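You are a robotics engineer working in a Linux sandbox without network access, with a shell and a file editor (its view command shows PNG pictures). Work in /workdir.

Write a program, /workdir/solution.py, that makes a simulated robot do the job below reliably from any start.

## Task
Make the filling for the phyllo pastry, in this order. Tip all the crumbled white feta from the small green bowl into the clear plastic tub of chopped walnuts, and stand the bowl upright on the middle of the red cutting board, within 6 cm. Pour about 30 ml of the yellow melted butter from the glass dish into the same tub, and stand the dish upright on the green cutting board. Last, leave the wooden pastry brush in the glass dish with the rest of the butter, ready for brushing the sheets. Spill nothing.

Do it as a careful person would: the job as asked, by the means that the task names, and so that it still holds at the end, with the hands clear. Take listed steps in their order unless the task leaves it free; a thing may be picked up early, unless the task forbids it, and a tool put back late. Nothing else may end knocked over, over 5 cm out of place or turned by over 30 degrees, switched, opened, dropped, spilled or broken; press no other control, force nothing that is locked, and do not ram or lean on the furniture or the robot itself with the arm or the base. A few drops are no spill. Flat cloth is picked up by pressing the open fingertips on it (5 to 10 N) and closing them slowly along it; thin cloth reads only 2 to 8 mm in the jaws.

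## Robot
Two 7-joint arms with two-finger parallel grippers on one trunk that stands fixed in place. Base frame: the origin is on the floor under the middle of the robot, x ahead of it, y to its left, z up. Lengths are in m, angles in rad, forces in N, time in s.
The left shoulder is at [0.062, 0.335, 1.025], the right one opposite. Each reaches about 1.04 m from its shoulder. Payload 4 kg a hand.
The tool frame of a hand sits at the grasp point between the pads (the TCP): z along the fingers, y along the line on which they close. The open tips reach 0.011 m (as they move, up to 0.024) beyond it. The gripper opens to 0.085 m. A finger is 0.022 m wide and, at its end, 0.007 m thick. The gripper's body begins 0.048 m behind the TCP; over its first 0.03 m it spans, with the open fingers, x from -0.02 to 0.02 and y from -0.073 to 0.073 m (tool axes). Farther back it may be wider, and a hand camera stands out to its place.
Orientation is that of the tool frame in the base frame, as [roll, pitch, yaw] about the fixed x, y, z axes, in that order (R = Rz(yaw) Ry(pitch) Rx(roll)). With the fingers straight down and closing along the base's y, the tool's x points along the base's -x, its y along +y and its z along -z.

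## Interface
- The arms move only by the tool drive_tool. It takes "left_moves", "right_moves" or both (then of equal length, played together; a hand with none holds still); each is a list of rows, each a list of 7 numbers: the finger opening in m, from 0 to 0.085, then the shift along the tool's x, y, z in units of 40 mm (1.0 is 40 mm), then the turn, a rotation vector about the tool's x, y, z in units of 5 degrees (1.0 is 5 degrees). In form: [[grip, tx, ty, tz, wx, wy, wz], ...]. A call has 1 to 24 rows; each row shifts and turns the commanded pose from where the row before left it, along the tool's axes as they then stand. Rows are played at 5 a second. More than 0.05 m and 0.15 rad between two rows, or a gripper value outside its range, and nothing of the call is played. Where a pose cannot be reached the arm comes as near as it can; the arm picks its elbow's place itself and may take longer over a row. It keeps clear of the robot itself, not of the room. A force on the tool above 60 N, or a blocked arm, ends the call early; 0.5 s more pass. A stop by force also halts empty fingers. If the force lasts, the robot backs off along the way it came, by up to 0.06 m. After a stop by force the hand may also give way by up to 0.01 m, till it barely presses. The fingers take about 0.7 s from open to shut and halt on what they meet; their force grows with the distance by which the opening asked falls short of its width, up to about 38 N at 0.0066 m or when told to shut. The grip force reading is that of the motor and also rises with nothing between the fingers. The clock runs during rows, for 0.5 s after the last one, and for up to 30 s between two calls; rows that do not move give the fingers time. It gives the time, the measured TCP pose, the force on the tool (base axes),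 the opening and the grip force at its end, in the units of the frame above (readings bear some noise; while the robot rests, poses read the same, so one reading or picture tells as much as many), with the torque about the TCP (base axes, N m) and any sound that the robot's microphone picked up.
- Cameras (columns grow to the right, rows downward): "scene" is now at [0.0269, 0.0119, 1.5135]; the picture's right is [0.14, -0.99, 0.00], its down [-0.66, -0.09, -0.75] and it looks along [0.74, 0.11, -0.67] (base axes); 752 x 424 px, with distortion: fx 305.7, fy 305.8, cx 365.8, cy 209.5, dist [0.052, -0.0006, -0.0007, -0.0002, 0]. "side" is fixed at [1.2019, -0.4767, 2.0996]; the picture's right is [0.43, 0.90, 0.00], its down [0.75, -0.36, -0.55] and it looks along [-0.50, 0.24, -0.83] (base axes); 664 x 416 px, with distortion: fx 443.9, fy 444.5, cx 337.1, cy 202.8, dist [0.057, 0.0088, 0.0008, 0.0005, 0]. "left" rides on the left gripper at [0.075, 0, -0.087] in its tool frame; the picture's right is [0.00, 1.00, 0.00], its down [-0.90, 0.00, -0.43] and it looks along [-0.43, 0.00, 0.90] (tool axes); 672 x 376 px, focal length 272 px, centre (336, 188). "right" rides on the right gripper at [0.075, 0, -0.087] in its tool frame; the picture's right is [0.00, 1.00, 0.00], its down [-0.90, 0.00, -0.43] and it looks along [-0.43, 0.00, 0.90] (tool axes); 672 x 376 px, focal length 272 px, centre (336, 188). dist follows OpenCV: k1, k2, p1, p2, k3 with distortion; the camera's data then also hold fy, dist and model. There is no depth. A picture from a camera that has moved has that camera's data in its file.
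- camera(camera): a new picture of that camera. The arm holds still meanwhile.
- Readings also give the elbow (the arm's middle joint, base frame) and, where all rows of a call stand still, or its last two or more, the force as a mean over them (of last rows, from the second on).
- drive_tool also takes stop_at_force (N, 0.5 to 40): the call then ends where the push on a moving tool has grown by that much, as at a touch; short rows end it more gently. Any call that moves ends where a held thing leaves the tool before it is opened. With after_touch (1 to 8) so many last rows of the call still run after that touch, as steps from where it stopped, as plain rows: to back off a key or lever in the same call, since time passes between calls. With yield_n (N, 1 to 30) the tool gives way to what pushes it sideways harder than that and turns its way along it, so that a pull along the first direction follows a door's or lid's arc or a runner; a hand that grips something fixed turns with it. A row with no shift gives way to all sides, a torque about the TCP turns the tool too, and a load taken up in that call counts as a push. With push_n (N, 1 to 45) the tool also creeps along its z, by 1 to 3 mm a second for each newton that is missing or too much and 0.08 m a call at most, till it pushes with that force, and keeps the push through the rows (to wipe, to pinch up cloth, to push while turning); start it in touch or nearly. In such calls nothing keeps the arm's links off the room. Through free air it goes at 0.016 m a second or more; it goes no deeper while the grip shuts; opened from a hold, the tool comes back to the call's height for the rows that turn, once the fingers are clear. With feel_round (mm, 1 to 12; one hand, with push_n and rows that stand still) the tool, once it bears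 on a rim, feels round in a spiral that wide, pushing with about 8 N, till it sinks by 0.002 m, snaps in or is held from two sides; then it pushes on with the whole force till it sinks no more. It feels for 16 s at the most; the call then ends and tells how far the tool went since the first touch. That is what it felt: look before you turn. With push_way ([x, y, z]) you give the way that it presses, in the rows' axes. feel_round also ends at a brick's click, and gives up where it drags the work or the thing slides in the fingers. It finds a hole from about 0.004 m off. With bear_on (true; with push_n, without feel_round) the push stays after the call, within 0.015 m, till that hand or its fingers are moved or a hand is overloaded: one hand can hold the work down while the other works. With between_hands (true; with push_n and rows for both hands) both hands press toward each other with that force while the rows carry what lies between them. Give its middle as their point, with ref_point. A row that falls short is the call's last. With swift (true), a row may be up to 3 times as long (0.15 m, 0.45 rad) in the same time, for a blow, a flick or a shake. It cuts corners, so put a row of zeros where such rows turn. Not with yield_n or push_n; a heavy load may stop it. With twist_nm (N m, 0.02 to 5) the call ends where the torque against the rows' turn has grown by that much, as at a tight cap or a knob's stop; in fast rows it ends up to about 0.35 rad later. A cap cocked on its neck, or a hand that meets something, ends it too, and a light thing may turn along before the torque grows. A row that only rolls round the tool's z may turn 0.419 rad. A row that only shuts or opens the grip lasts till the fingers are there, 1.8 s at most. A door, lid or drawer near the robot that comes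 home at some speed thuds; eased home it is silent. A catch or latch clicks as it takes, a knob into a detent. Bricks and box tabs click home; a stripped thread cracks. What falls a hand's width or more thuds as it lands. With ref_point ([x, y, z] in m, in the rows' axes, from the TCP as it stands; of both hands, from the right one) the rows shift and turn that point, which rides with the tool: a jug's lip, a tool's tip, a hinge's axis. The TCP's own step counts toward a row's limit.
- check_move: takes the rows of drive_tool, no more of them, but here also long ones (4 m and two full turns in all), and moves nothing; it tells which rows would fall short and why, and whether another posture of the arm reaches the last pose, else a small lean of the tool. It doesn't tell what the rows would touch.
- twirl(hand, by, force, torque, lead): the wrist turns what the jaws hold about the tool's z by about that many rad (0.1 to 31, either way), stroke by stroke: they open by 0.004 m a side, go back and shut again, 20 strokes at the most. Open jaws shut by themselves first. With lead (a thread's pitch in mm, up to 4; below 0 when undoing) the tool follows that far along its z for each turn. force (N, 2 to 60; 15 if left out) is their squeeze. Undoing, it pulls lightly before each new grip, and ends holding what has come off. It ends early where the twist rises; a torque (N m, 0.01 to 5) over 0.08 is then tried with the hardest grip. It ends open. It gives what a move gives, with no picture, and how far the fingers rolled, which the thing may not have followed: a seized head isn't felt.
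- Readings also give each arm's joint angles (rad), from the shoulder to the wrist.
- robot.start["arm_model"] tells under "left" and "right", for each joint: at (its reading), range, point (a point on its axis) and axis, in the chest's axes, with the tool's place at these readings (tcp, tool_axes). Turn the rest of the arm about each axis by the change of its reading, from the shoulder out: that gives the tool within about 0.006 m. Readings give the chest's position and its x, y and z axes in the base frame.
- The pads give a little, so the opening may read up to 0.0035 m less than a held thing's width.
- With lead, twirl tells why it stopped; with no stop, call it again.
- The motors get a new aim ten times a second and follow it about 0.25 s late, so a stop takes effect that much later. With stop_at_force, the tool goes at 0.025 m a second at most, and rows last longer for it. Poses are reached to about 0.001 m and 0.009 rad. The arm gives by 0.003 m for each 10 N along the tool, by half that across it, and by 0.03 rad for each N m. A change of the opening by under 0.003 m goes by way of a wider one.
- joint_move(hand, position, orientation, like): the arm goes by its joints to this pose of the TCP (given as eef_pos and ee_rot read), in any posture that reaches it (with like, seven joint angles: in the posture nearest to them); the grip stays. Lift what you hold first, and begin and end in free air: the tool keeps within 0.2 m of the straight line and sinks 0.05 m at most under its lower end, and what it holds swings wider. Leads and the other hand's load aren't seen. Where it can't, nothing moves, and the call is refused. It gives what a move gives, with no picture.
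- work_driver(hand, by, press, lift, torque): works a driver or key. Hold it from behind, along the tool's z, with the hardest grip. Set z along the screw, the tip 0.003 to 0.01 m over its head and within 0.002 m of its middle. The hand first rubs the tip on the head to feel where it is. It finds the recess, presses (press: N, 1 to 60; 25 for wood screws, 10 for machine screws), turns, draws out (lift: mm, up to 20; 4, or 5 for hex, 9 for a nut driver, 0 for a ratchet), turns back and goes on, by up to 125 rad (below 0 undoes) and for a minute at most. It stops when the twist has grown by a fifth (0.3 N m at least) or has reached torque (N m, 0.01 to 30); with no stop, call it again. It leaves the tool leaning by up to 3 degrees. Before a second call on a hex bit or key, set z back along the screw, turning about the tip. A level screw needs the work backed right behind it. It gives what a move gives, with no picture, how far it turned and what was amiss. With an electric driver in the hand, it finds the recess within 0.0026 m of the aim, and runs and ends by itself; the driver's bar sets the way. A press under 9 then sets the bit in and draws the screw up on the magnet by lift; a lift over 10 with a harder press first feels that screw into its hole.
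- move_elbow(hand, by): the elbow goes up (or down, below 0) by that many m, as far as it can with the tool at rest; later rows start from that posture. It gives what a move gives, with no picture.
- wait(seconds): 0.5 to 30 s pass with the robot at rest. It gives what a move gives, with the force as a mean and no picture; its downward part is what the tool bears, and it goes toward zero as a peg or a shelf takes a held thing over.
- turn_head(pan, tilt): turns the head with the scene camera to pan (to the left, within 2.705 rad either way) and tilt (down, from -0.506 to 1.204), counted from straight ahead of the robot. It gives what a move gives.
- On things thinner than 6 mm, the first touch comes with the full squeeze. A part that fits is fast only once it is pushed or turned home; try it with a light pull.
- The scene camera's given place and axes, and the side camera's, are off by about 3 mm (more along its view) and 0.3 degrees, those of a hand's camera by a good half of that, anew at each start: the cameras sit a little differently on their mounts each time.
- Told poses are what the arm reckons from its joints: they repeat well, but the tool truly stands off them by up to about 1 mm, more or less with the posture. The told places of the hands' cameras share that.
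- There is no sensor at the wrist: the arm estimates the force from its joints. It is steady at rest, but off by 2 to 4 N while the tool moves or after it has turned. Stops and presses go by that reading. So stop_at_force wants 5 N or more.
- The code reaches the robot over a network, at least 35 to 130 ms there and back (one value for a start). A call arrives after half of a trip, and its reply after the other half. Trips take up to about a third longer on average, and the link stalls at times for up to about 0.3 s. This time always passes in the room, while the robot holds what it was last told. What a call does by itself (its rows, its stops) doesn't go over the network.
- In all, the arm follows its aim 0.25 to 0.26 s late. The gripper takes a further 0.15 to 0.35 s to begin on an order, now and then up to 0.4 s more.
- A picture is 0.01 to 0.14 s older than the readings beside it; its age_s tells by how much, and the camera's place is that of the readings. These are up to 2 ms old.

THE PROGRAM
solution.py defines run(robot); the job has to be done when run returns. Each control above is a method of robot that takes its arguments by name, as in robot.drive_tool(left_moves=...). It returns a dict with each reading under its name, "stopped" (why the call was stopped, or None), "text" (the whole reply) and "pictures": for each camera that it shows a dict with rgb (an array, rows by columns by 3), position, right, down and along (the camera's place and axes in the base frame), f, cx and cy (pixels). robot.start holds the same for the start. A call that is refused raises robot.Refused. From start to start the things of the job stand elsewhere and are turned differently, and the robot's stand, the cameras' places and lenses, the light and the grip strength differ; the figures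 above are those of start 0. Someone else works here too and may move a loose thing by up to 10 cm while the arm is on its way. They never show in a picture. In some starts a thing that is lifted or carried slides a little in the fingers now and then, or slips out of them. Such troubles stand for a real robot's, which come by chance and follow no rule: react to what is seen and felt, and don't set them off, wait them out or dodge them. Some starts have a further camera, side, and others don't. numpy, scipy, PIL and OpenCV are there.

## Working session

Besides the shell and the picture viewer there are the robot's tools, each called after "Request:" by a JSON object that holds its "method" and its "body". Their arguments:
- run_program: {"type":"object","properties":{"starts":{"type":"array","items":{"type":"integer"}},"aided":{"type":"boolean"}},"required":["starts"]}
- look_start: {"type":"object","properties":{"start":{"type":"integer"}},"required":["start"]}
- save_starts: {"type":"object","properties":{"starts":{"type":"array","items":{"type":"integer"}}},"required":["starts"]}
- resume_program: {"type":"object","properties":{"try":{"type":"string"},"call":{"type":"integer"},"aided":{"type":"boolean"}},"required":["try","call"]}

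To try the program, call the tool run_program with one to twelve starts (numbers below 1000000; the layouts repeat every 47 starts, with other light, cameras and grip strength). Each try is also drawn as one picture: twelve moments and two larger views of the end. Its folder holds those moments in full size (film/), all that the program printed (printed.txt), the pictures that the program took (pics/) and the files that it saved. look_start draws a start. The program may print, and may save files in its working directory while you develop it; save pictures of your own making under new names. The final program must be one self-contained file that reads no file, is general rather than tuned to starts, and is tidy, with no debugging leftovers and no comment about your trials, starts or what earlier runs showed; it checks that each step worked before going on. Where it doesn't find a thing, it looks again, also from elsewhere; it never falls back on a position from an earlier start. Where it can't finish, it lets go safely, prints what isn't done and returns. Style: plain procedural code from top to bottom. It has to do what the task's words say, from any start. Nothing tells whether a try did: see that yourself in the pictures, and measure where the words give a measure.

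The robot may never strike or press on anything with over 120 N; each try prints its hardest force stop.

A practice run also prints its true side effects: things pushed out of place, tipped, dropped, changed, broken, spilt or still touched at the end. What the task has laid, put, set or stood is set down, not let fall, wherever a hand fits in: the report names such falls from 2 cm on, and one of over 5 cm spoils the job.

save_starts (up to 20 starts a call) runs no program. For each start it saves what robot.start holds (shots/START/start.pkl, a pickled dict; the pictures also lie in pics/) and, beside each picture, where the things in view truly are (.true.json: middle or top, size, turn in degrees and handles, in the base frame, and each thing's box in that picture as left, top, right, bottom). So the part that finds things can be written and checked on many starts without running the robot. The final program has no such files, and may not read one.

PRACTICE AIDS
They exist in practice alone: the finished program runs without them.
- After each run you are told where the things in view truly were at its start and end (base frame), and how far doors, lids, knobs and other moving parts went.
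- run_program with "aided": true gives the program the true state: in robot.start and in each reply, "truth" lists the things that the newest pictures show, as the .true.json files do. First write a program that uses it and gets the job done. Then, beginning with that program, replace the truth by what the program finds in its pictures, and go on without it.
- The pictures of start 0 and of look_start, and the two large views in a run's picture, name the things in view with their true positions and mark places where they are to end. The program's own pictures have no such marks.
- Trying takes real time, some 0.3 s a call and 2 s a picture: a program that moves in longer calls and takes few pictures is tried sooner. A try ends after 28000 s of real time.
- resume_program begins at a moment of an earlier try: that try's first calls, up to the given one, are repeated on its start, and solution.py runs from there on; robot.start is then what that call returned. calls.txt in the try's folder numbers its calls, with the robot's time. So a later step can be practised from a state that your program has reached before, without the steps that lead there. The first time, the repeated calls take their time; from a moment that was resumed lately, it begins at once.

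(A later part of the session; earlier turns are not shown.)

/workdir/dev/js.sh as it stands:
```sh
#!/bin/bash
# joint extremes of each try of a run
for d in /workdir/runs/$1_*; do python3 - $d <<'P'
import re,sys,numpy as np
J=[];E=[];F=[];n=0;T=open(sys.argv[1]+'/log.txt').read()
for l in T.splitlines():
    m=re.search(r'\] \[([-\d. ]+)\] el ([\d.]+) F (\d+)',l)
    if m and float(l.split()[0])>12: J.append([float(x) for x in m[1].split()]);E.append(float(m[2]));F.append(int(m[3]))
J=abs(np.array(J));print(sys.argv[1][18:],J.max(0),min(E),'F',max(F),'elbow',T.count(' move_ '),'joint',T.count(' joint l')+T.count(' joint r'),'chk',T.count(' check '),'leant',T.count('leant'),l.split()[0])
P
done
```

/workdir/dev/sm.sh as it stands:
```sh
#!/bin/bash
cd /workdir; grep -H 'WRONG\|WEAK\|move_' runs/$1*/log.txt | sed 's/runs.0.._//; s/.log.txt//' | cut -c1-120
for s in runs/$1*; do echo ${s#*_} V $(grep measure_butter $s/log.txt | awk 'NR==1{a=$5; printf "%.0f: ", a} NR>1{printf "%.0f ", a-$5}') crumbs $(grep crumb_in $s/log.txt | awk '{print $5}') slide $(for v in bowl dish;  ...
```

```bash
cd /workdir/dev; export OMP_NUM_THREADS=1; ./sm.sh 029 | grep -v move_ | cut -c1-220 | head -120; ./js.sh 029 | cut -c1-200 | head -40
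```

```text
start145:  24.0 SEE 2 recognise tub True [0.49  0.017 1.023] err 38.6 WRONG
start160:  24.3 SEE 2 recognise tub True [0.545 0.04  1.023] err 15.5 WRONG
start49: 107.6 SEE 16 recognise tub True [ 0.73  -0.193  1.035] err 397.3 WRONG
start49: 158.0 SEE 23 glimpse tub True [ 0.752 -0.174  1.035] err 392.5 WRONG
start144 V 122: 16 26 33 crumbs False False slide 6 2 checks 0 max F 9
start145 V 123: 18 24 34 crumbs False False slide 8 5 checks 0 max F 8
start152 V 122: 20 29 crumbs False False slide 6 8 checks 0 max F 10
start153 V 122: 19 26 30 crumbs False False slide 0 -1 checks 0 max F 9
start155 V 121: 13 28 crumbs False False slide 1 1 checks 0 max F 6
start158 V 120: 15 32 crumbs False False slide 3 6 checks 0 max F 9
start160 V 122: 14 29 crumbs False False slide 3 -3 checks 0 max F 12
start166 V 122: 18 24 31 crumbs False False slide 2 6 checks 0 max F 6
start169 V 122: 16 27 32 crumbs False False slide 3 2 checks 0 max F 12
start49 V 120: 11 31 crumbs False False slide 5 8 checks 0 max F 11
start70 V 121: 15 31 crumbs False False slide -1 4 checks 0 max F 7
start81 V 118: 9 30 crumbs True False False slide 9 7 checks 0 max F 8
start144 [1.8 1.  1.  2.1 1.7 1.5 1.8] 1.26 F 9 elbow 5 joint 2 chk 0 leant 0 297.0
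start145 [2.3 1.1 1.4 2.1 1.6 1.5 1.9] 1.23 F 8 elbow 5 joint 2 chk 0 leant 0 301.2
start152 [1.6 1.1 0.8 2.  1.5 1.6 2. ] 1.22 F 10 elbow 3 joint 2 chk 0 leant 0 314.0
start153 [1.6 1.  2.1 2.1 1.4 1.6 1.7] 1.25 F 9 elbow 7 joint 2 chk 0 leant 0 307.0
start155 [2.1 1.1 1.7 2.  1.5 1.6 1.7] 1.2 F 6 elbow 7 joint 3 chk 0 leant 0 266.7
start158 [1.5 1.2 1.1 2.  1.4 1.4 1.5] 1.19 F 9 elbow 5 joint 2 chk 0 leant 0 284.5
start160 [1.9 1.2 1.2 2.1 1.5 1.5 1.8] 1.18 F 12 elbow 9 joint 2 chk 0 leant 0 298.7
start166 [1.5 0.9 0.8 2.  1.5 1.5 1.6] 1.27 F 6 elbow 6 joint 2 chk 0 leant 0 310.7
start169 [2.1 1.2 1.  2.1 1.6 1.6 1.7] 1.19 F 12 elbow 8 joint 2 chk 0 leant 0 311.2
start49 [1.7 1.2 1.7 2.1 1.3 1.7 1.8] 1.19 F 11 elbow 11 joint 3 chk 0 leant 0 417.7
start70 [2.  1.1 0.9 2.  1.5 1.4 1.8] 1.21 F 7 elbow 6 joint 2 chk 0 leant 0 314.6
start81 [1.6 1.2 1.3 2.1 1.6 1.5 1.9] 1.16 F 8 elbow 16 joint 3 chk 0 leant 0 442.5
```

```bash
cd /workdir/src; wc -l *.py; cat d_job.py
```

```text
  162 a_head.py
  294 b_vision.py
  201 c_motion.py
  622 d_job.py
 1279 total
# ---------------------------------------------------------------- finding things

def head_picture(pan):
    now.readings = now.robot.turn_head(pan=float(pan), tilt=0.75)
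    return take_picture("scene")


def find_boards():
    for hand in SHOULDER:
        park(hand, unwind=True)
    first = now.readings["head pan, tilt"][0]
    for pan in (0, 0.4, -0.4, 0.9, -0.9):
        picture = head_picture(first + pan)
        for board in (RED, GREEN):
            if board.name not in now.poses:
                recognise_board(picture, board)
        if RED.name in now.poses and GREEN.name in now.poses:
            glimpse(picture, TUB, (where(RED) + where(GREEN)) / 2, 0.36)
            glimpse(picture, BRUSH, where(RED), 0.24)
            return
    raise NotFound("the cutting boards were not found")


def look_at(hand, target, distance, slant=0.0):
    """A picture of the target by the hand's camera, from the side by the slant; None if out of reach."""
    yaws, pitches = np.arange(-60, 61, 20) * DEG, np.arange(65, 10, -5) * DEG
    turns = pointing(bearing(target - SHOULDER[hand]) + yaws[:, None], pitches)
    poses = shifted(target) @ turns @ shifted(-LENS - distance * LENS_AXIS)
    costs = effort(hand, poses) + abs(yaws[:, None] - slant) + abs(pitches - (55 * DEG - 0.6 * abs(slant)))
    for index in cheapest(costs, 1):
        travel(hand, poses[index])
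        return take_picture(hand)
    return None


def nearest_hand(point):
    return min(SHOULDER, key=lambda hand: norm(point - SHOULDER[hand]))


def look_closely(hand, thing):
    """Looks for the thing where it was last seen, from up to three sides. Tells whether it is there."""
    for distance, slant in ((0.24, 0), (0.3, 0.7), (0.3, -0.7)):
        near = where(thing)
        picture = look_at(hand, near, distance, slant) or look_at(nearest_hand(near), near, distance, slant)
        if picture and recognise(picture, thing, near, 0.16):
            for neighbour in (TUB, BOWL, DISH):
                if neighbour is not thing:
                    recognise(picture, neighbour, near, 0.2)
            return True
    return False


def find(hand, thing):
    """Finds the thing, with this hand's camera if it can; searches the workplace if it must."""
    if thing.name in now.poses and look_closely(hand, thing):
        return
    middle, leftward = (where(RED) + where(GREEN)) / 2, unit(where(GREEN) - where(RED))
    back = np.cross(leftward, UP)
    back *= np.sign(back @ middle)
    views = [(hand, where(RED) if thing is BRUSH else middle + 0.25 * back - 0.15 * leftward), ("scene", middle)]
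    views += [(None, middle + far * back + left * leftward)
              for far, left in ((0.25, -0.35), (0.25, 0.05), (0, -0.3), (-0.1, 0), (0, 0.3))]
    for camera, target in views:
        if camera == "scene":
            for busy in sorted(now.out):
                park(busy)
            picture = head_picture(bearing(target))
        else:
            picture = look_at(camera or nearest_hand(target), target, 0.42)
        if picture and glimpse(picture, thing, target, 0.48) and look_closely(hand, thing):
            return
    now.poses.pop(thing.name, None)
    raise NotFound(f"the {thing.name} was not found")


# ---------------------------------------------------------------- handling the bowl and the dish

def pinch(vessel, side, pitch):
    """The hold on the vessel's wall at its -x side, with the fingers along the rim and pitched down."""
    depth = min(vessel.deepest, 0.053 * np.sin(pitch))
    behind = min(depth / np.tan(pitch), 0.0375 * np.cos(pitch))
    ahead = min(depth * np.tan(pitch), 0.022 * np.sin(pitch))
    chord = vessel.wall - (behind + ahead) ** 2 / (16 * vessel.radius)
    return (shifted([-chord, 0, 0]) @ pitched(-vessel.lean) @ shifted([0, side * (behind - ahead) / 2, -depth])
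            @ pointing(side * np.pi / 2, pitch) @ shifted([0.011, 0, -0.024]))


def backed_off(grips):
    """Where the open fingers are just clear of the rim."""
    return grips @ shifted([0.02, 0, -0.055])


def grip_options(hand, vessel, hold, spots):
    """Tool poses and their costs for the vessel upright at each of the spots, turned every way."""
    grips = shifted(np.reshape(spots, (-1, 1, 3))) @ yawed(all_round(48)) @ hold
    return grips, (effort(hand, grips, vessel) + effort(hand, backed_off(grips), vessel)) / 2


def tipped(vessel, hold, way, tilt):
    """The tool pose with the vessel tilted, its lip over the tub and its foot just above it.

    The way tells the bearing in which it is tilted, and which place on its rim is the lip.
    """
    toward, round_rim = way.T
    below_lip = ((vessel.outline - [vessel.radius, 0]) @ [np.sin(tilt), -np.cos(tilt)]).max()
    lip = shifted(where(TUB) + UP * (0.02 + below_lip)) @ yawed(toward) @ shifted([vessel.lead, 0, 0])
    return lip @ pitched(tilt) @ shifted([-vessel.radius, 0, 0]) @ yawed(-np.sign(hold[1, 2]) * round_rim) @ hold


def tipping(vessel, hold, way, start, end, step=8 * DEG):
    return [tipped(vessel, hold, way, tilt) for tilt in np.linspace(start, end, int(abs(end - start) / step) + 2)]


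def pour_options(hand, vessel, hold):
    ways = np.array(list(product(all_round(48), np.radians(vessel.lips))))
    poses = np.array(tipping(vessel, hold, ways, 0, vessel.full_tilt, 30 * DEG))
    return ways, effort(hand, poses, vessel).max(0) + 0.4 * abs(ways[:, 1] - ways[0, 1])


def room_at(vessel, spots):
    """How much room is left round the vessel if it stands at each of the spots."""
    gaps = [norm((spots - where(other))[:, :2], axis=1) - other.radius for other in other_vessels(vessel)]
    if BRUSH.name in now.poses:
        gaps.append(gap_to_brush(now.poses[BRUSH.name], spots) - 0.023)
    return np.min([np.ones(len(spots)), *gaps], 0) - vessel.radius


def final_spots(vessel):
    """Where the vessel may end, with a cost that grows away from the middle of its board."""
    if vessel is BOWL:
        offsets = np.vstack([ring(0, 0, 1), ring(0.015, 0, 8), ring(0.03, 0, 12)])
        spots, costs = standing(vessel, where(RED) + offsets), 40 * norm(offsets, axis=1)
    else:
        offsets = square(0.1, 0.05) * [1.1, 0.6, 0]
        spots, costs = standing(vessel, placed(now.poses[GREEN.name], offsets)), 6 * norm(offsets, axis=1)
    return spots, np.where(room_at(vessel, spots) > 0.01, costs, np.inf)


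def interim_spots(vessel, near):
    """Where the vessel may stand for a while, with a cost that grows with the way, and is high where it is to end."""
    offsets = square(0.135, 0.045) * [1, 0.55, 0]
    spots = standing(vessel, np.vstack([where(vessel)] + [placed(now.poses[b.name], offsets) for b in (RED, GREEN)]))
    at_end = norm((spots - where(RED))[:, :2], axis=1) < 0.08 if vessel is BOWL else margin_on(GREEN, spots) > 0
    room = room_at(vessel, spots)
    return spots, np.where(room > 0.01, 5 * norm(spots - near, axis=1) + 2 * at_end + ramp(room, 0.04, 0.01), np.inf)


def carry_options(hand, vessel, pitches, spots, spot_costs, pours):
    """The ways in which the hand can pick the vessel up, pour from it and stand it on one of the spots."""
    options = []
    for (rank, pitch), side in product(enumerate(pitches), (1, -1)):
        hold = pinch(vessel, side, pitch * DEG)
        grips, costs = grip_options(hand, vessel, hold, where(vessel))
        for index in cheapest(costs, 1):
            cost = 0.3 * rank + 0.5 * costs[index]
            cost += (grip_options(hand, vessel, hold, spots)[1].min(1) + spot_costs).min()
            cost += np.sort(pour_options(hand, vessel, hold)[1])[:3].mean() if pours else 0
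            if np.isfinite(cost):
                options.append(SimpleNamespace(cost=cost, hand=hand, hold=hold, grip=grips[index]))
    return options


def best_of(options):
    """The cheapest option. A change of hands costs extra, and so does a hold like one that led to a dead end."""
    def cost(option):
        dead_ends = sum(hand == option.hand and hold[:3, 2] @ option.hold[:3, 2] > 0.9 for hand, hold in now.dead_ends)
        return option.cost + 0.7 * (option.hand not in now.out) + 3 * dead_ends
    return min(options, key=cost)


def slide_of(vessel, hold):
    """How far the vessel's wall has slid toward the fingertips since it was gripped."""
    wall = [-vessel.radius, 0, 0]
    return placed(inv(hold), wall)[2] - placed(inv(now.first_hold), wall)[2]


def check_hold(hand, vessel):
    """Measures how the vessel sits in the fingers, as it may sag or slide. Gives the picture, and the fit or None."""
    picture, tool = take_picture(hand), tool_pose(hand)
    guesses = [nudged(vessel, tool @ shifted([slide / 4, 0, slide]) @ inv(now.first_hold),
                      [0, 0, 0, 0, 0.03 + 7 * slide]) for slide in (0, 0.007, 0.014, 0.021)]
    fits = [fit_rim(picture, vessel, guess, (0.0015, 0.004, 0.004, 0.06, 0.06), now.level * (vessel is DISH))
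            for guess in guesses + [tool @ inv(now.hold)]]
    before = slide_of(vessel, now.hold)
    best = max(fits, key=lambda fit: fit.strength - 2 * abs(slide_of(vessel, inv(fit.pose) @ tool) - before))
    if best.strength < 0.22:
        return picture, None
    now.hold, now.level = inv(best.pose) @ tool, best.level or now.level
    return picture, best


def insist_on_hold(hand, vessel):
    """Checks that the vessel is seen and felt to sit deep in the fingers. Gives the fit."""
    feel_load(hand)
    for _ in range(3):
        fit = check_hold(hand, vessel)[1]
        if fit and slide_of(vessel, now.hold) < 0.016:
            return fit
    raise Setback(f"the {vessel.name} does not sit in the fingers as it should")


def pick_up_vessel(vessel, options):
    """Lifts the vessel a little by the best of the options. Gives the hand that holds it."""
    if not options:
        raise Setback(f"no hand can take the {vessel.name} from where it stands")
    choice = best_of(options)
    hand, planned_at = choice.hand, where(vessel)
    now.opening[hand] = WALL_GRIP + PLAY
    approach(hand, backed_off(choice.grip))
    if not recognise(take_picture(hand), vessel, planned_at, 0.16) or norm(where(vessel) - planned_at) > 0.012:
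        raise Setback(f"the {vessel.name} is not where it was")
    grip = shifted((where(vessel) - planned_at) * [1, 1, 0]) @ choice.grip
    move(hand, [backed_off(grip), grip], 0.07)
    width = set_fingers(hand, 0.0)
    if not 0.003 < width < 0.015:
        release(hand)
        move(hand, [backed_off(grip)], 0.07)
        raise Setback(f"the fingers missed the wall of the {vessel.name}")
    now.held, now.hold, now.first_hold, now.holder = vessel, choice.hold, choice.hold, hand
    drive(hand, [blend(grip, aloft(hand, grip, vessel, now.hold), 0.2)], 0.03, 0.2)
    now.needs_firm_grip = True
    insist_on_hold(hand, vessel)
    return hand


def carry(hand, goals, costs, then=lambda index: [], straight=False):
    """Carries the held thing to the best goal from which the arm can go on. Gives that goal's index."""
    keep_elbow_up(hand)
    turning = 1 - goals[..., :3, 2] @ tool_pose(hand)[:3, 2]
    for index in cheapest(costs + 0.1 * turning, 30):
        way = [goals[index]] if straight else route_to(hand, goals[index])
        if np.isfinite(effort(hand, np.array(way[-11:]), now.held)).all() and in_reach(hand, way + then(index)):
            move(hand, way, *((0.05, 0.2) if straight else (0.13, 0.45) if now.held is DISH else (0.2, 0.65)))
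            keep_elbow_up(hand)
            return index
    now.dead_ends.append((hand, now.first_hold))
    raise Setback(f"the arm cannot take the {now.held.name} where it has to go")


def past_load(hand, picture):
    """The hand's picture with the held thing marked as hidden."""
    outline = ring(0.03) * [4.5, 1, 1] if now.held is BRUSH else ring(now.held.radius + 0.005)
    return masked(picture, [placed(tool_pose(hand) @ inv(now.hold), outline)])


def check_target(hand, target, turns, costs):
    """Carries the held thing to the target vessel and looks past it, as that may have been moved meanwhile.

    The tool is turned as in one of the given poses.
    """
    side = -1 if inv(now.hold)[1, 3] > 0 else 1
    sights = unit(LENS_AXIS + [[[0.15, 0.5 * side, 0.07]], [[-0.2, 0.6 * side, -0.1]]])
    for distance in (0.24, 0.33, 0.27):
        expected = where(target)
        views = shifted(expected - turns[:, :3, 3]) @ turns @ shifted(-LENS - distance * sights)
        carry(hand, views, effort(hand, views, now.held) + np.minimum(costs, 2) + [[0], [0.4]])
        picture = past_load(hand, take_picture(hand) if now.held is BRUSH else check_hold(hand, now.held)[0])
        if not recognise(picture, target, expected, 0.16):
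            glimpse(picture, target, expected, 0.16)
        elif norm(where(target) - expected) < 0.03:
            return
    raise Setback(f"the {target.name} is not where it was")


def touch_down(hand, vessel, goal):
    """Lowers the held vessel to the goal till it bears there, lets go, and checks that it stands."""
    grip = goal @ now.hold
    for _ in range(3):
        drive(hand, [raised(grip, -0.01)], 0.012, 0.2, stop_at_force=6)
        if tool_pose(hand)[2, 3] < grip[2, 3] + 0.008:
            break
    release(hand)
    now.held, now.poses[vessel.name] = None, goal
    move(hand, [backed_off(tool_pose(hand))], 0.08)
    if not recognise(take_picture(hand), vessel, goal[:3, 3], 0.04):
        raise Setback(f"the {vessel.name} is not where it was set down")


def stand_down(hand, vessel, spots, spot_costs, straight=False):
    """Stands the held vessel on the best of the spots."""
    now.needs_firm_grip = False
    grips, costs = grip_options(hand, vessel, now.hold, spots)
    index = carry(hand, raised(grips, 0.03), costs + spot_costs[:, None], lambda at: [grips[at]], straight)
    goal = grips[index] @ inv(now.hold)
    picture = past_load(hand, check_hold(hand, vessel)[0])
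    if recognise(picture, BRUSH, goal[:3, 3], 0.16) and room_at(vessel, goal[None, :3, 3])[0] < -0.005:
        raise Setback(f"the brush lies where the {vessel.name} is to stand")
    move(hand, [raised(goal @ now.hold, 0.012)], 0.04, 0.2)
    touch_down(hand, vessel, goal)


def bring_to_tub(hand, vessel):
    """Brings the held vessel upright over the tub. Gives the way in which it will be tilted."""
    ways, costs = pour_options(hand, vessel, now.hold)
    check_target(hand, TUB, tipped(vessel, now.hold, ways, 0), costs)
    ways, costs = pour_options(hand, vessel, now.hold)
    return ways[carry(hand, tipped(vessel, now.hold, ways, 0), costs,
                      lambda at: tipping(vessel, now.hold, ways[at], 0, vessel.full_tilt, 20 * DEG))]


def tip_feta(hand):
    way = bring_to_tub(hand, BOWL)
    insist_on_hold(hand, BOWL)
    move(hand, tipping(BOWL, now.hold, way, 0, BOWL.dry_tilt), 0.1, 0.3)
    keep_elbow_up(hand)
    now.needs_firm_grip = False
    move(hand, tipping(BOWL, now.hold, way, BOWL.dry_tilt, BOWL.full_tilt), 0.1, 0.2)
    now.readings = now.robot.wait(seconds=1)
    now.poured[BOWL.name] = True
    move(hand, raised(np.array(tipping(BOWL, now.hold, way, BOWL.full_tilt, 0)), 0.015), 0.15, 0.6)


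def measure_butter(hand):
    """The millilitres in the held dish, once they have come to rest."""
    amounts = []
    for _ in range(7):
        now.readings = now.robot.wait(seconds=0.5 if amounts else 1)
        fit = insist_on_hold(hand, DISH)
        if fit.level:
            amounts.append(butter_below(fit.level * fit.pose[2, 2], tilt_of(fit.pose)))
        if len(amounts) == 5 or len(amounts) > 1 and np.ptp(amounts[-2:]) < 1.5:
            return np.median(amounts[-3:])
    now.dead_ends.append((hand, now.first_hold))
    raise Setback("the butter's level cannot be seen")


def pour_butter(hand):
    """Pours in rounds: tilts the dish till it holds only what is to stay, then measures it upright."""
    way = bring_to_tub(hand, DISH)
    tilts = np.arange(24, 60, 0.5) * DEG
    holds = np.array([butter_below(0.0023 - DISH.radius * np.sin(tilt), tilt) for tilt in tilts])
    keep = None
    for _ in range(7):
        left = measure_butter(hand)
        now.butter_at_first = now.butter_at_first or left
        missing = BUTTER_ML - (now.butter_at_first - left)
        if missing < 3:
            now.poured[DISH.name] = True
            return
        keep = (keep or left) - 0.7 * missing
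        tilt = np.interp(-keep, -holds, tilts)
        move(hand, tipping(DISH, now.hold, way, 0, DISH.dry_tilt), 0.1, 0.2)
        move(hand, tipping(DISH, now.hold, way, DISH.dry_tilt, tilt), 0.04, 0.09)
        now.readings = now.robot.wait(seconds=2.5)
        move(hand, tipping(DISH, now.hold, way, tilt, 0), 0.1, 0.25)
    raise Setback("the butter does not run as it should")


def fetch_nearer(vessel, hand):
    """Moves the vessel over the bare counter into the hand's reach, with whichever hand gets at it."""
    start, along = where(vessel), now.poses[GREEN.name][:3, 0]
    forward = np.cross(along, UP) * -np.sign(np.cross(along, UP) @ start)
    spots = standing(vessel, [start + far * forward + aside * along
                              for far in np.arange(0.03, 0.2, 0.02) for aside in (0, 0.04, -0.04, 0.08, -0.08)])
    free = (room_at(vessel, spots) > 0.03) & (room_at(vessel, (start + spots) / 2) > 0.02)
    free &= (margin_on(GREEN, spots) < -0.18) & (abs(margin_on(RED, spots)) > 0.06)
    costs = (4 * norm(spots - start, axis=1) + 10 * abs((spots - start) @ along)
             + 40 * np.maximum(0, norm(spots - SHOULDER[hand], axis=1) - 0.93))
    costs = np.where(free, costs, np.inf)
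    options = [option for helper in SHOULDER
               for option in carry_options(helper, vessel, (44, 40, 36, 32, 28, 24), spots, costs, False)]
    stand_down(pick_up_vessel(vessel, options), vessel, spots, costs, straight=True)


def empty_and_stand(vessel, board, pour):
    """Pours from the vessel, unless that is done, and stands it on its board. Gives the hand that did so."""
    pours = not now.poured[vessel.name]
    hand = nearest_hand(where(board))
    if pours:
        find(hand, TUB)
    for _ in range(3):
        find(hand, vessel)
        options = [option for either in SHOULDER
                   for option in carry_options(either, vessel, vessel.pitches, *final_spots(vessel), pours)]
        if options:
            break
        fetch_nearer(vessel, hand)
    hand = pick_up_vessel(vessel, options)
    move(hand, [aloft(hand, tool_pose(hand), vessel, now.hold)], 0.05)
    if pours:
        pour(hand)
    stand_down(hand, vessel, *final_spots(vessel))
    return hand


def feta_in_bowl(hand):
    """Whether a crumb is seen in the standing bowl, from one of two sides."""
    for slant in (0.4, -0.4):
        picture = look_at(hand, where(BOWL), 0.24, slant)
        if picture and recognise(picture, BOWL, where(BOWL), 0.04) and crumb_in(picture, now.poses[BOWL.name]):
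            return True
    return False


# ---------------------------------------------------------------- handling the brush

def brush_holds():
    """Holds across the handle or, at a pinch, the head. They lean along the brush, with the pads down on the board."""
    holds, costs = [], []
    for x, yaw, pitch in product((BRUSH.grip, BRUSH.head), (0, np.pi), np.radians([90, 75, 60, 45, 105])):
        height = 0.0235 * np.sin(pitch) + 0.011 * abs(np.cos(pitch)) - BRUSH.height - 0.002
        holds.append(shifted([x - 0.012 * np.cos(yaw) * np.cos(pitch), 0, height]) @ pointing(yaw, pitch))
        costs.append(np.cos(pitch) ** 2 + 2 * (x == BRUSH.head))
    return np.array(holds), np.array(costs)


def ways_into_dish(rim):
    """Ways of the brush into the dish: down into the middle, then on till its bristles are at the far wall."""
    stages = [shifted([ahead, 0, DISH_FLOOR + above]) @ pitched(slope * DEG) @ shifted([-BRUSH.tip, 0, BRUSH.height])
              for ahead, above, slope in ((0.008, 0.07, 33), (0.012, 0.006, 37), (0.036, 0, 28))]
    return (shifted(rim) @ yawed(all_round(24)))[:, None] @ np.array(stages)


def places_aside():
    """Poses of the brush on the red board, clear of its middle and of the vessels."""
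    poses = now.poses[RED.name] @ shifted(square(0.14, 0.028) + UP * BRUSH.height)[:, None] @ yawed(all_round(24))
    poses = poses.reshape(-1, 4, 4)
    ends = poses[:, None, :3, 3] + np.array([[BRUSH.tip], [-BRUSH.tip]]) * poses[:, None, :3, 0]
    return np.array([pose for pose in poses[margin_on(RED, ends).min(1) > 0.015]
                     if gap_to_brush(pose, where(RED)) > 0.105
                     and all(gap_to_brush(pose, where(v)) > v.radius + 0.035 for v in other_vessels(BRUSH))])


def taking_costs(hand, brushes):
    """The cost of each hold on the brush lying at each of the poses."""
    holds, costs = brush_holds()
    grips = brushes[..., None, :, :] @ holds
    return costs + np.maximum(effort(hand, grips), effort(hand, raised(grips, 0.05)))


def dipping_costs(hand):
    """The cost of laying the brush into the dish with each hold."""
    return effort(hand, ways_into_dish(where(DISH))[:, :, None] @ brush_holds()[0]).max(1).min(0)


def onward_costs(brushes):
    """The cost of taking the brush from each of the poses to the dish, once bowl and dish are on their boards."""
    present = now.poses
    now.poses = {**present, **{vessel.name: shifted(standing(vessel, where(board)))
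                               for vessel, board in ((BOWL, RED), (DISH, GREEN)) if not now.poured[vessel.name]}}
    costs = np.min([(taking_costs(hand, brushes) + dipping_costs(hand)).min(-1) for hand in SHOULDER], 0)
    now.poses = present
    return costs


def options_aside():
    places, options = places_aside(), []
    onward = onward_costs(places)
    for hand in SHOULDER:
        costs = taking_costs(hand, now.poses[BRUSH.name]) + taking_costs(hand, places) + onward[:, None]
        for place, hold in cheapest(costs, 1):
            options.append(SimpleNamespace(
                cost=costs[place, hold], hand=hand, hold=brush_holds()[0][hold], place=places[place]))
    return options


def options_into_dish():
    options = []
    for hand in SHOULDER:
        costs = taking_costs(hand, now.poses[BRUSH.name]) + dipping_costs(hand)
        for hold in cheapest(costs, 1):
            options.append(SimpleNamespace(cost=costs[hold], hand=hand, hold=brush_holds()[0][hold]))
    return options


def pick_up_brush(options):
    """Lifts the brush by the best of the options, and gives that option."""
    if not options:
        raise Setback("no hand can take the brush from where it lies")
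    choice = best_of(options)
    hand, hold, planned_at = choice.hand, choice.hold, where(BRUSH)
    width = 2 * np.interp(hold[0, 3], *BRUSH.outline.T)
    now.opening[hand] = width + PLAY
    approach(hand, raised(now.poses[BRUSH.name] @ hold, 0.05))
    if not recognise(take_picture(hand), BRUSH, planned_at, 0.04) or norm(where(BRUSH) - planned_at) > 0.02:
        raise Setback("the brush is not where it was")
    grip = now.poses[BRUSH.name] @ hold
    move(hand, [raised(grip, 0.03), grip], 0.05)
    if not -0.011 < set_fingers(hand, 0.0) - width < 0.005:
        raise Setback("the fingers missed the brush")
    now.held, now.hold, now.first_hold, now.holder = BRUSH, hold, hold, hand
    move(hand, [raised(grip, 0.05)], 0.06)
    return choice


def lay_brush(hand, ways):
    """Lays the held brush down along the best of the ways, each of three poses, and draws the hand away."""
    grips = ways @ now.hold
    way = ways[carry(hand, grips[:, 0], effort(hand, grips).max(1), lambda at: list(grips[at]))]
    move(hand, way[:2] @ now.hold, 0.07)
    move(hand, way[2:] @ now.hold, 0.03, 0.15)
    release(hand)
    now.held, now.poses[BRUSH.name] = None, way[-1]
    clear = tool_pose(hand) @ shifted([0, 0, -0.045])
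    drive(hand, [clear, raised(clear, 0.04)], 0.1, 0.3)


def put_brush_aside():
    choice = pick_up_brush(options_aside())
    lay_brush(choice.hand, np.array([[raised(choice.place, height) for height in (0.04, 0.01, 0.0005)]]))
    find(choice.hand, BRUSH)


def brush_in_dish(hand):
    """Whether the brush is seen to lean in the dish, with its bristles down in the butter."""
    pivot = shifted(where(DISH))
    turns = pivot @ yawed(np.arange(-40, 41, 2) * DEG) @ inv(pivot) @ now.poses[BRUSH.name]
    poses = (turns[:, None] @ shifted(square(0.018, 0.003))).reshape(-1, 4, 4)
    for slant in (0.7, -0.7, 0):
        picture = look_at(hand, where(DISH), 0.32, slant)
        if picture and outline_likeness(picture, BRUSH, poses, 0.004, BRUSH.ferrule).max() > 0.5:
            return True
    return False


# ---------------------------------------------------------------- the job

def add_feta():
    hand = nearest_hand(where(RED))
    find(hand, BRUSH)
    brush = now.poses[BRUSH.name]
    if gap_to_brush(brush, where(RED)) < BOWL.radius + 0.04 or onward_costs(brush) > 1.3 and options_aside():
        put_brush_aside()
    if feta_in_bowl(empty_and_stand(BOWL, RED, tip_feta)):
        now.poured[BOWL.name] = False
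        if feta_in_bowl(empty_and_stand(BOWL, RED, tip_feta)):
            print("Not done: tip out the last crumbs of feta.")


def add_butter():
    empty_and_stand(DISH, GREEN, pour_butter)


def bowl_is_astray():
    return norm((where(BOWL) - where(RED))[:2]) > 0.04


def leave_brush():
    hand = nearest_hand(where(DISH))
    if BRUSH.name in now.poses and tilt_of(now.poses[BRUSH.name]) > 10 * DEG and brush_in_dish(hand):
        return
    find(hand, BRUSH)
    if bowl_is_astray():
        add_feta()
    if not options_into_dish():
        put_brush_aside()
    hand = pick_up_brush(options_into_dish()).hand
    costs = effort(hand, ways_into_dish(where(DISH)) @ now.hold).max(1)
    check_target(hand, DISH, yawed(all_round(len(costs))) @ now.hold, costs)
    lay_brush(hand, ways_into_dish(where(DISH)))
    if not brush_in_dish(hand):
        raise Setback("the brush does not lean in the dish")


def clear_hands():
    for hand in sorted(now.out):
        park(hand)


def check_bowl():
    """A last look from the head, as someone may have moved the bowl meanwhile."""
    clear_hands()
    if not glimpse(head_picture(bearing(where(RED))), BOWL, where(RED), 0.16):
        find(nearest_hand(where(RED)), BOWL)
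    if bowl_is_astray():
        empty_and_stand(BOWL, RED, tip_feta)


def put_vessel_down(hand, vessel):
    """Levels the held vessel and stands it right below if it is barely lifted, else on a free spot nearby."""
    pose = tool_pose(hand) @ inv(now.hold)
    level = pose @ turned(unit(np.cross(UP, pose[2, :3])) * tilt_of(pose))
    if norm(pose[:3, 3] - where(vessel)) < 0.04:
        touch_down(hand, vessel, raised(level, where(vessel)[2] - level[2, 3]))
    else:
        drive(hand, [aloft(hand, level @ now.hold, vessel, now.hold)], 0.05, 0.3)
        spots, costs = final_spots(vessel) if now.poured[vessel.name] else interim_spots(vessel, pose[:3, 3])
        stand_down(hand, vessel, spots, costs)


def let_go():
    """Sets down whatever is held, and opens the fingers."""
    now.needs_firm_grip = False
    if now.held is BRUSH:
        move(now.holder, route_to(now.holder, raised(now.poses[BRUSH.name] @ now.hold, 0.002)), 0.1)
    elif now.held:
        put_vessel_down(now.holder, now.held)
    now.held = None
    for hand in sorted(now.out):
        if now.opening[hand] == 0:
            release(hand)


def attempt(step):
    """Tries a step again and again, each time with empty hands. Tells whether it worked."""
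    patience = 18
    while patience > 0:
        try:
            let_go()
            step()
            return True
        except (Setback, now.robot.Refused) as setback:
            print(f"Setback: {setback}")
            patience -= 6 if isinstance(setback, NotFound) else 1
    return False


def run(robot):
    vars(now).update(
        robot=robot, readings=robot.start, poses={}, tints={}, out=set(), opening=dict.fromkeys(SHOULDER, 0.085),
        held=None, hold=None, first_hold=None, holder=None, needs_firm_grip=False, dead_ends=[],
        poured={BOWL.name: False, DISH.name: False}, level=-0.034, butter_at_first=None)
    steps = [(find_boards, "find the cutting boards"),
             (add_feta, "tip the feta into the tub and stand the bowl on the red board"),
             (add_butter, "pour the butter into the tub and stand the dish on the green board"),
             (leave_brush, "leave the brush in the dish"),
             (check_bowl, "check that the bowl still stands on the middle of the red board")]
    while steps and attempt(steps[0][0]):
        steps.pop(0)
    attempt(clear_hands)
    for _, task in steps:
        print(f"Not done: {task}.")
```

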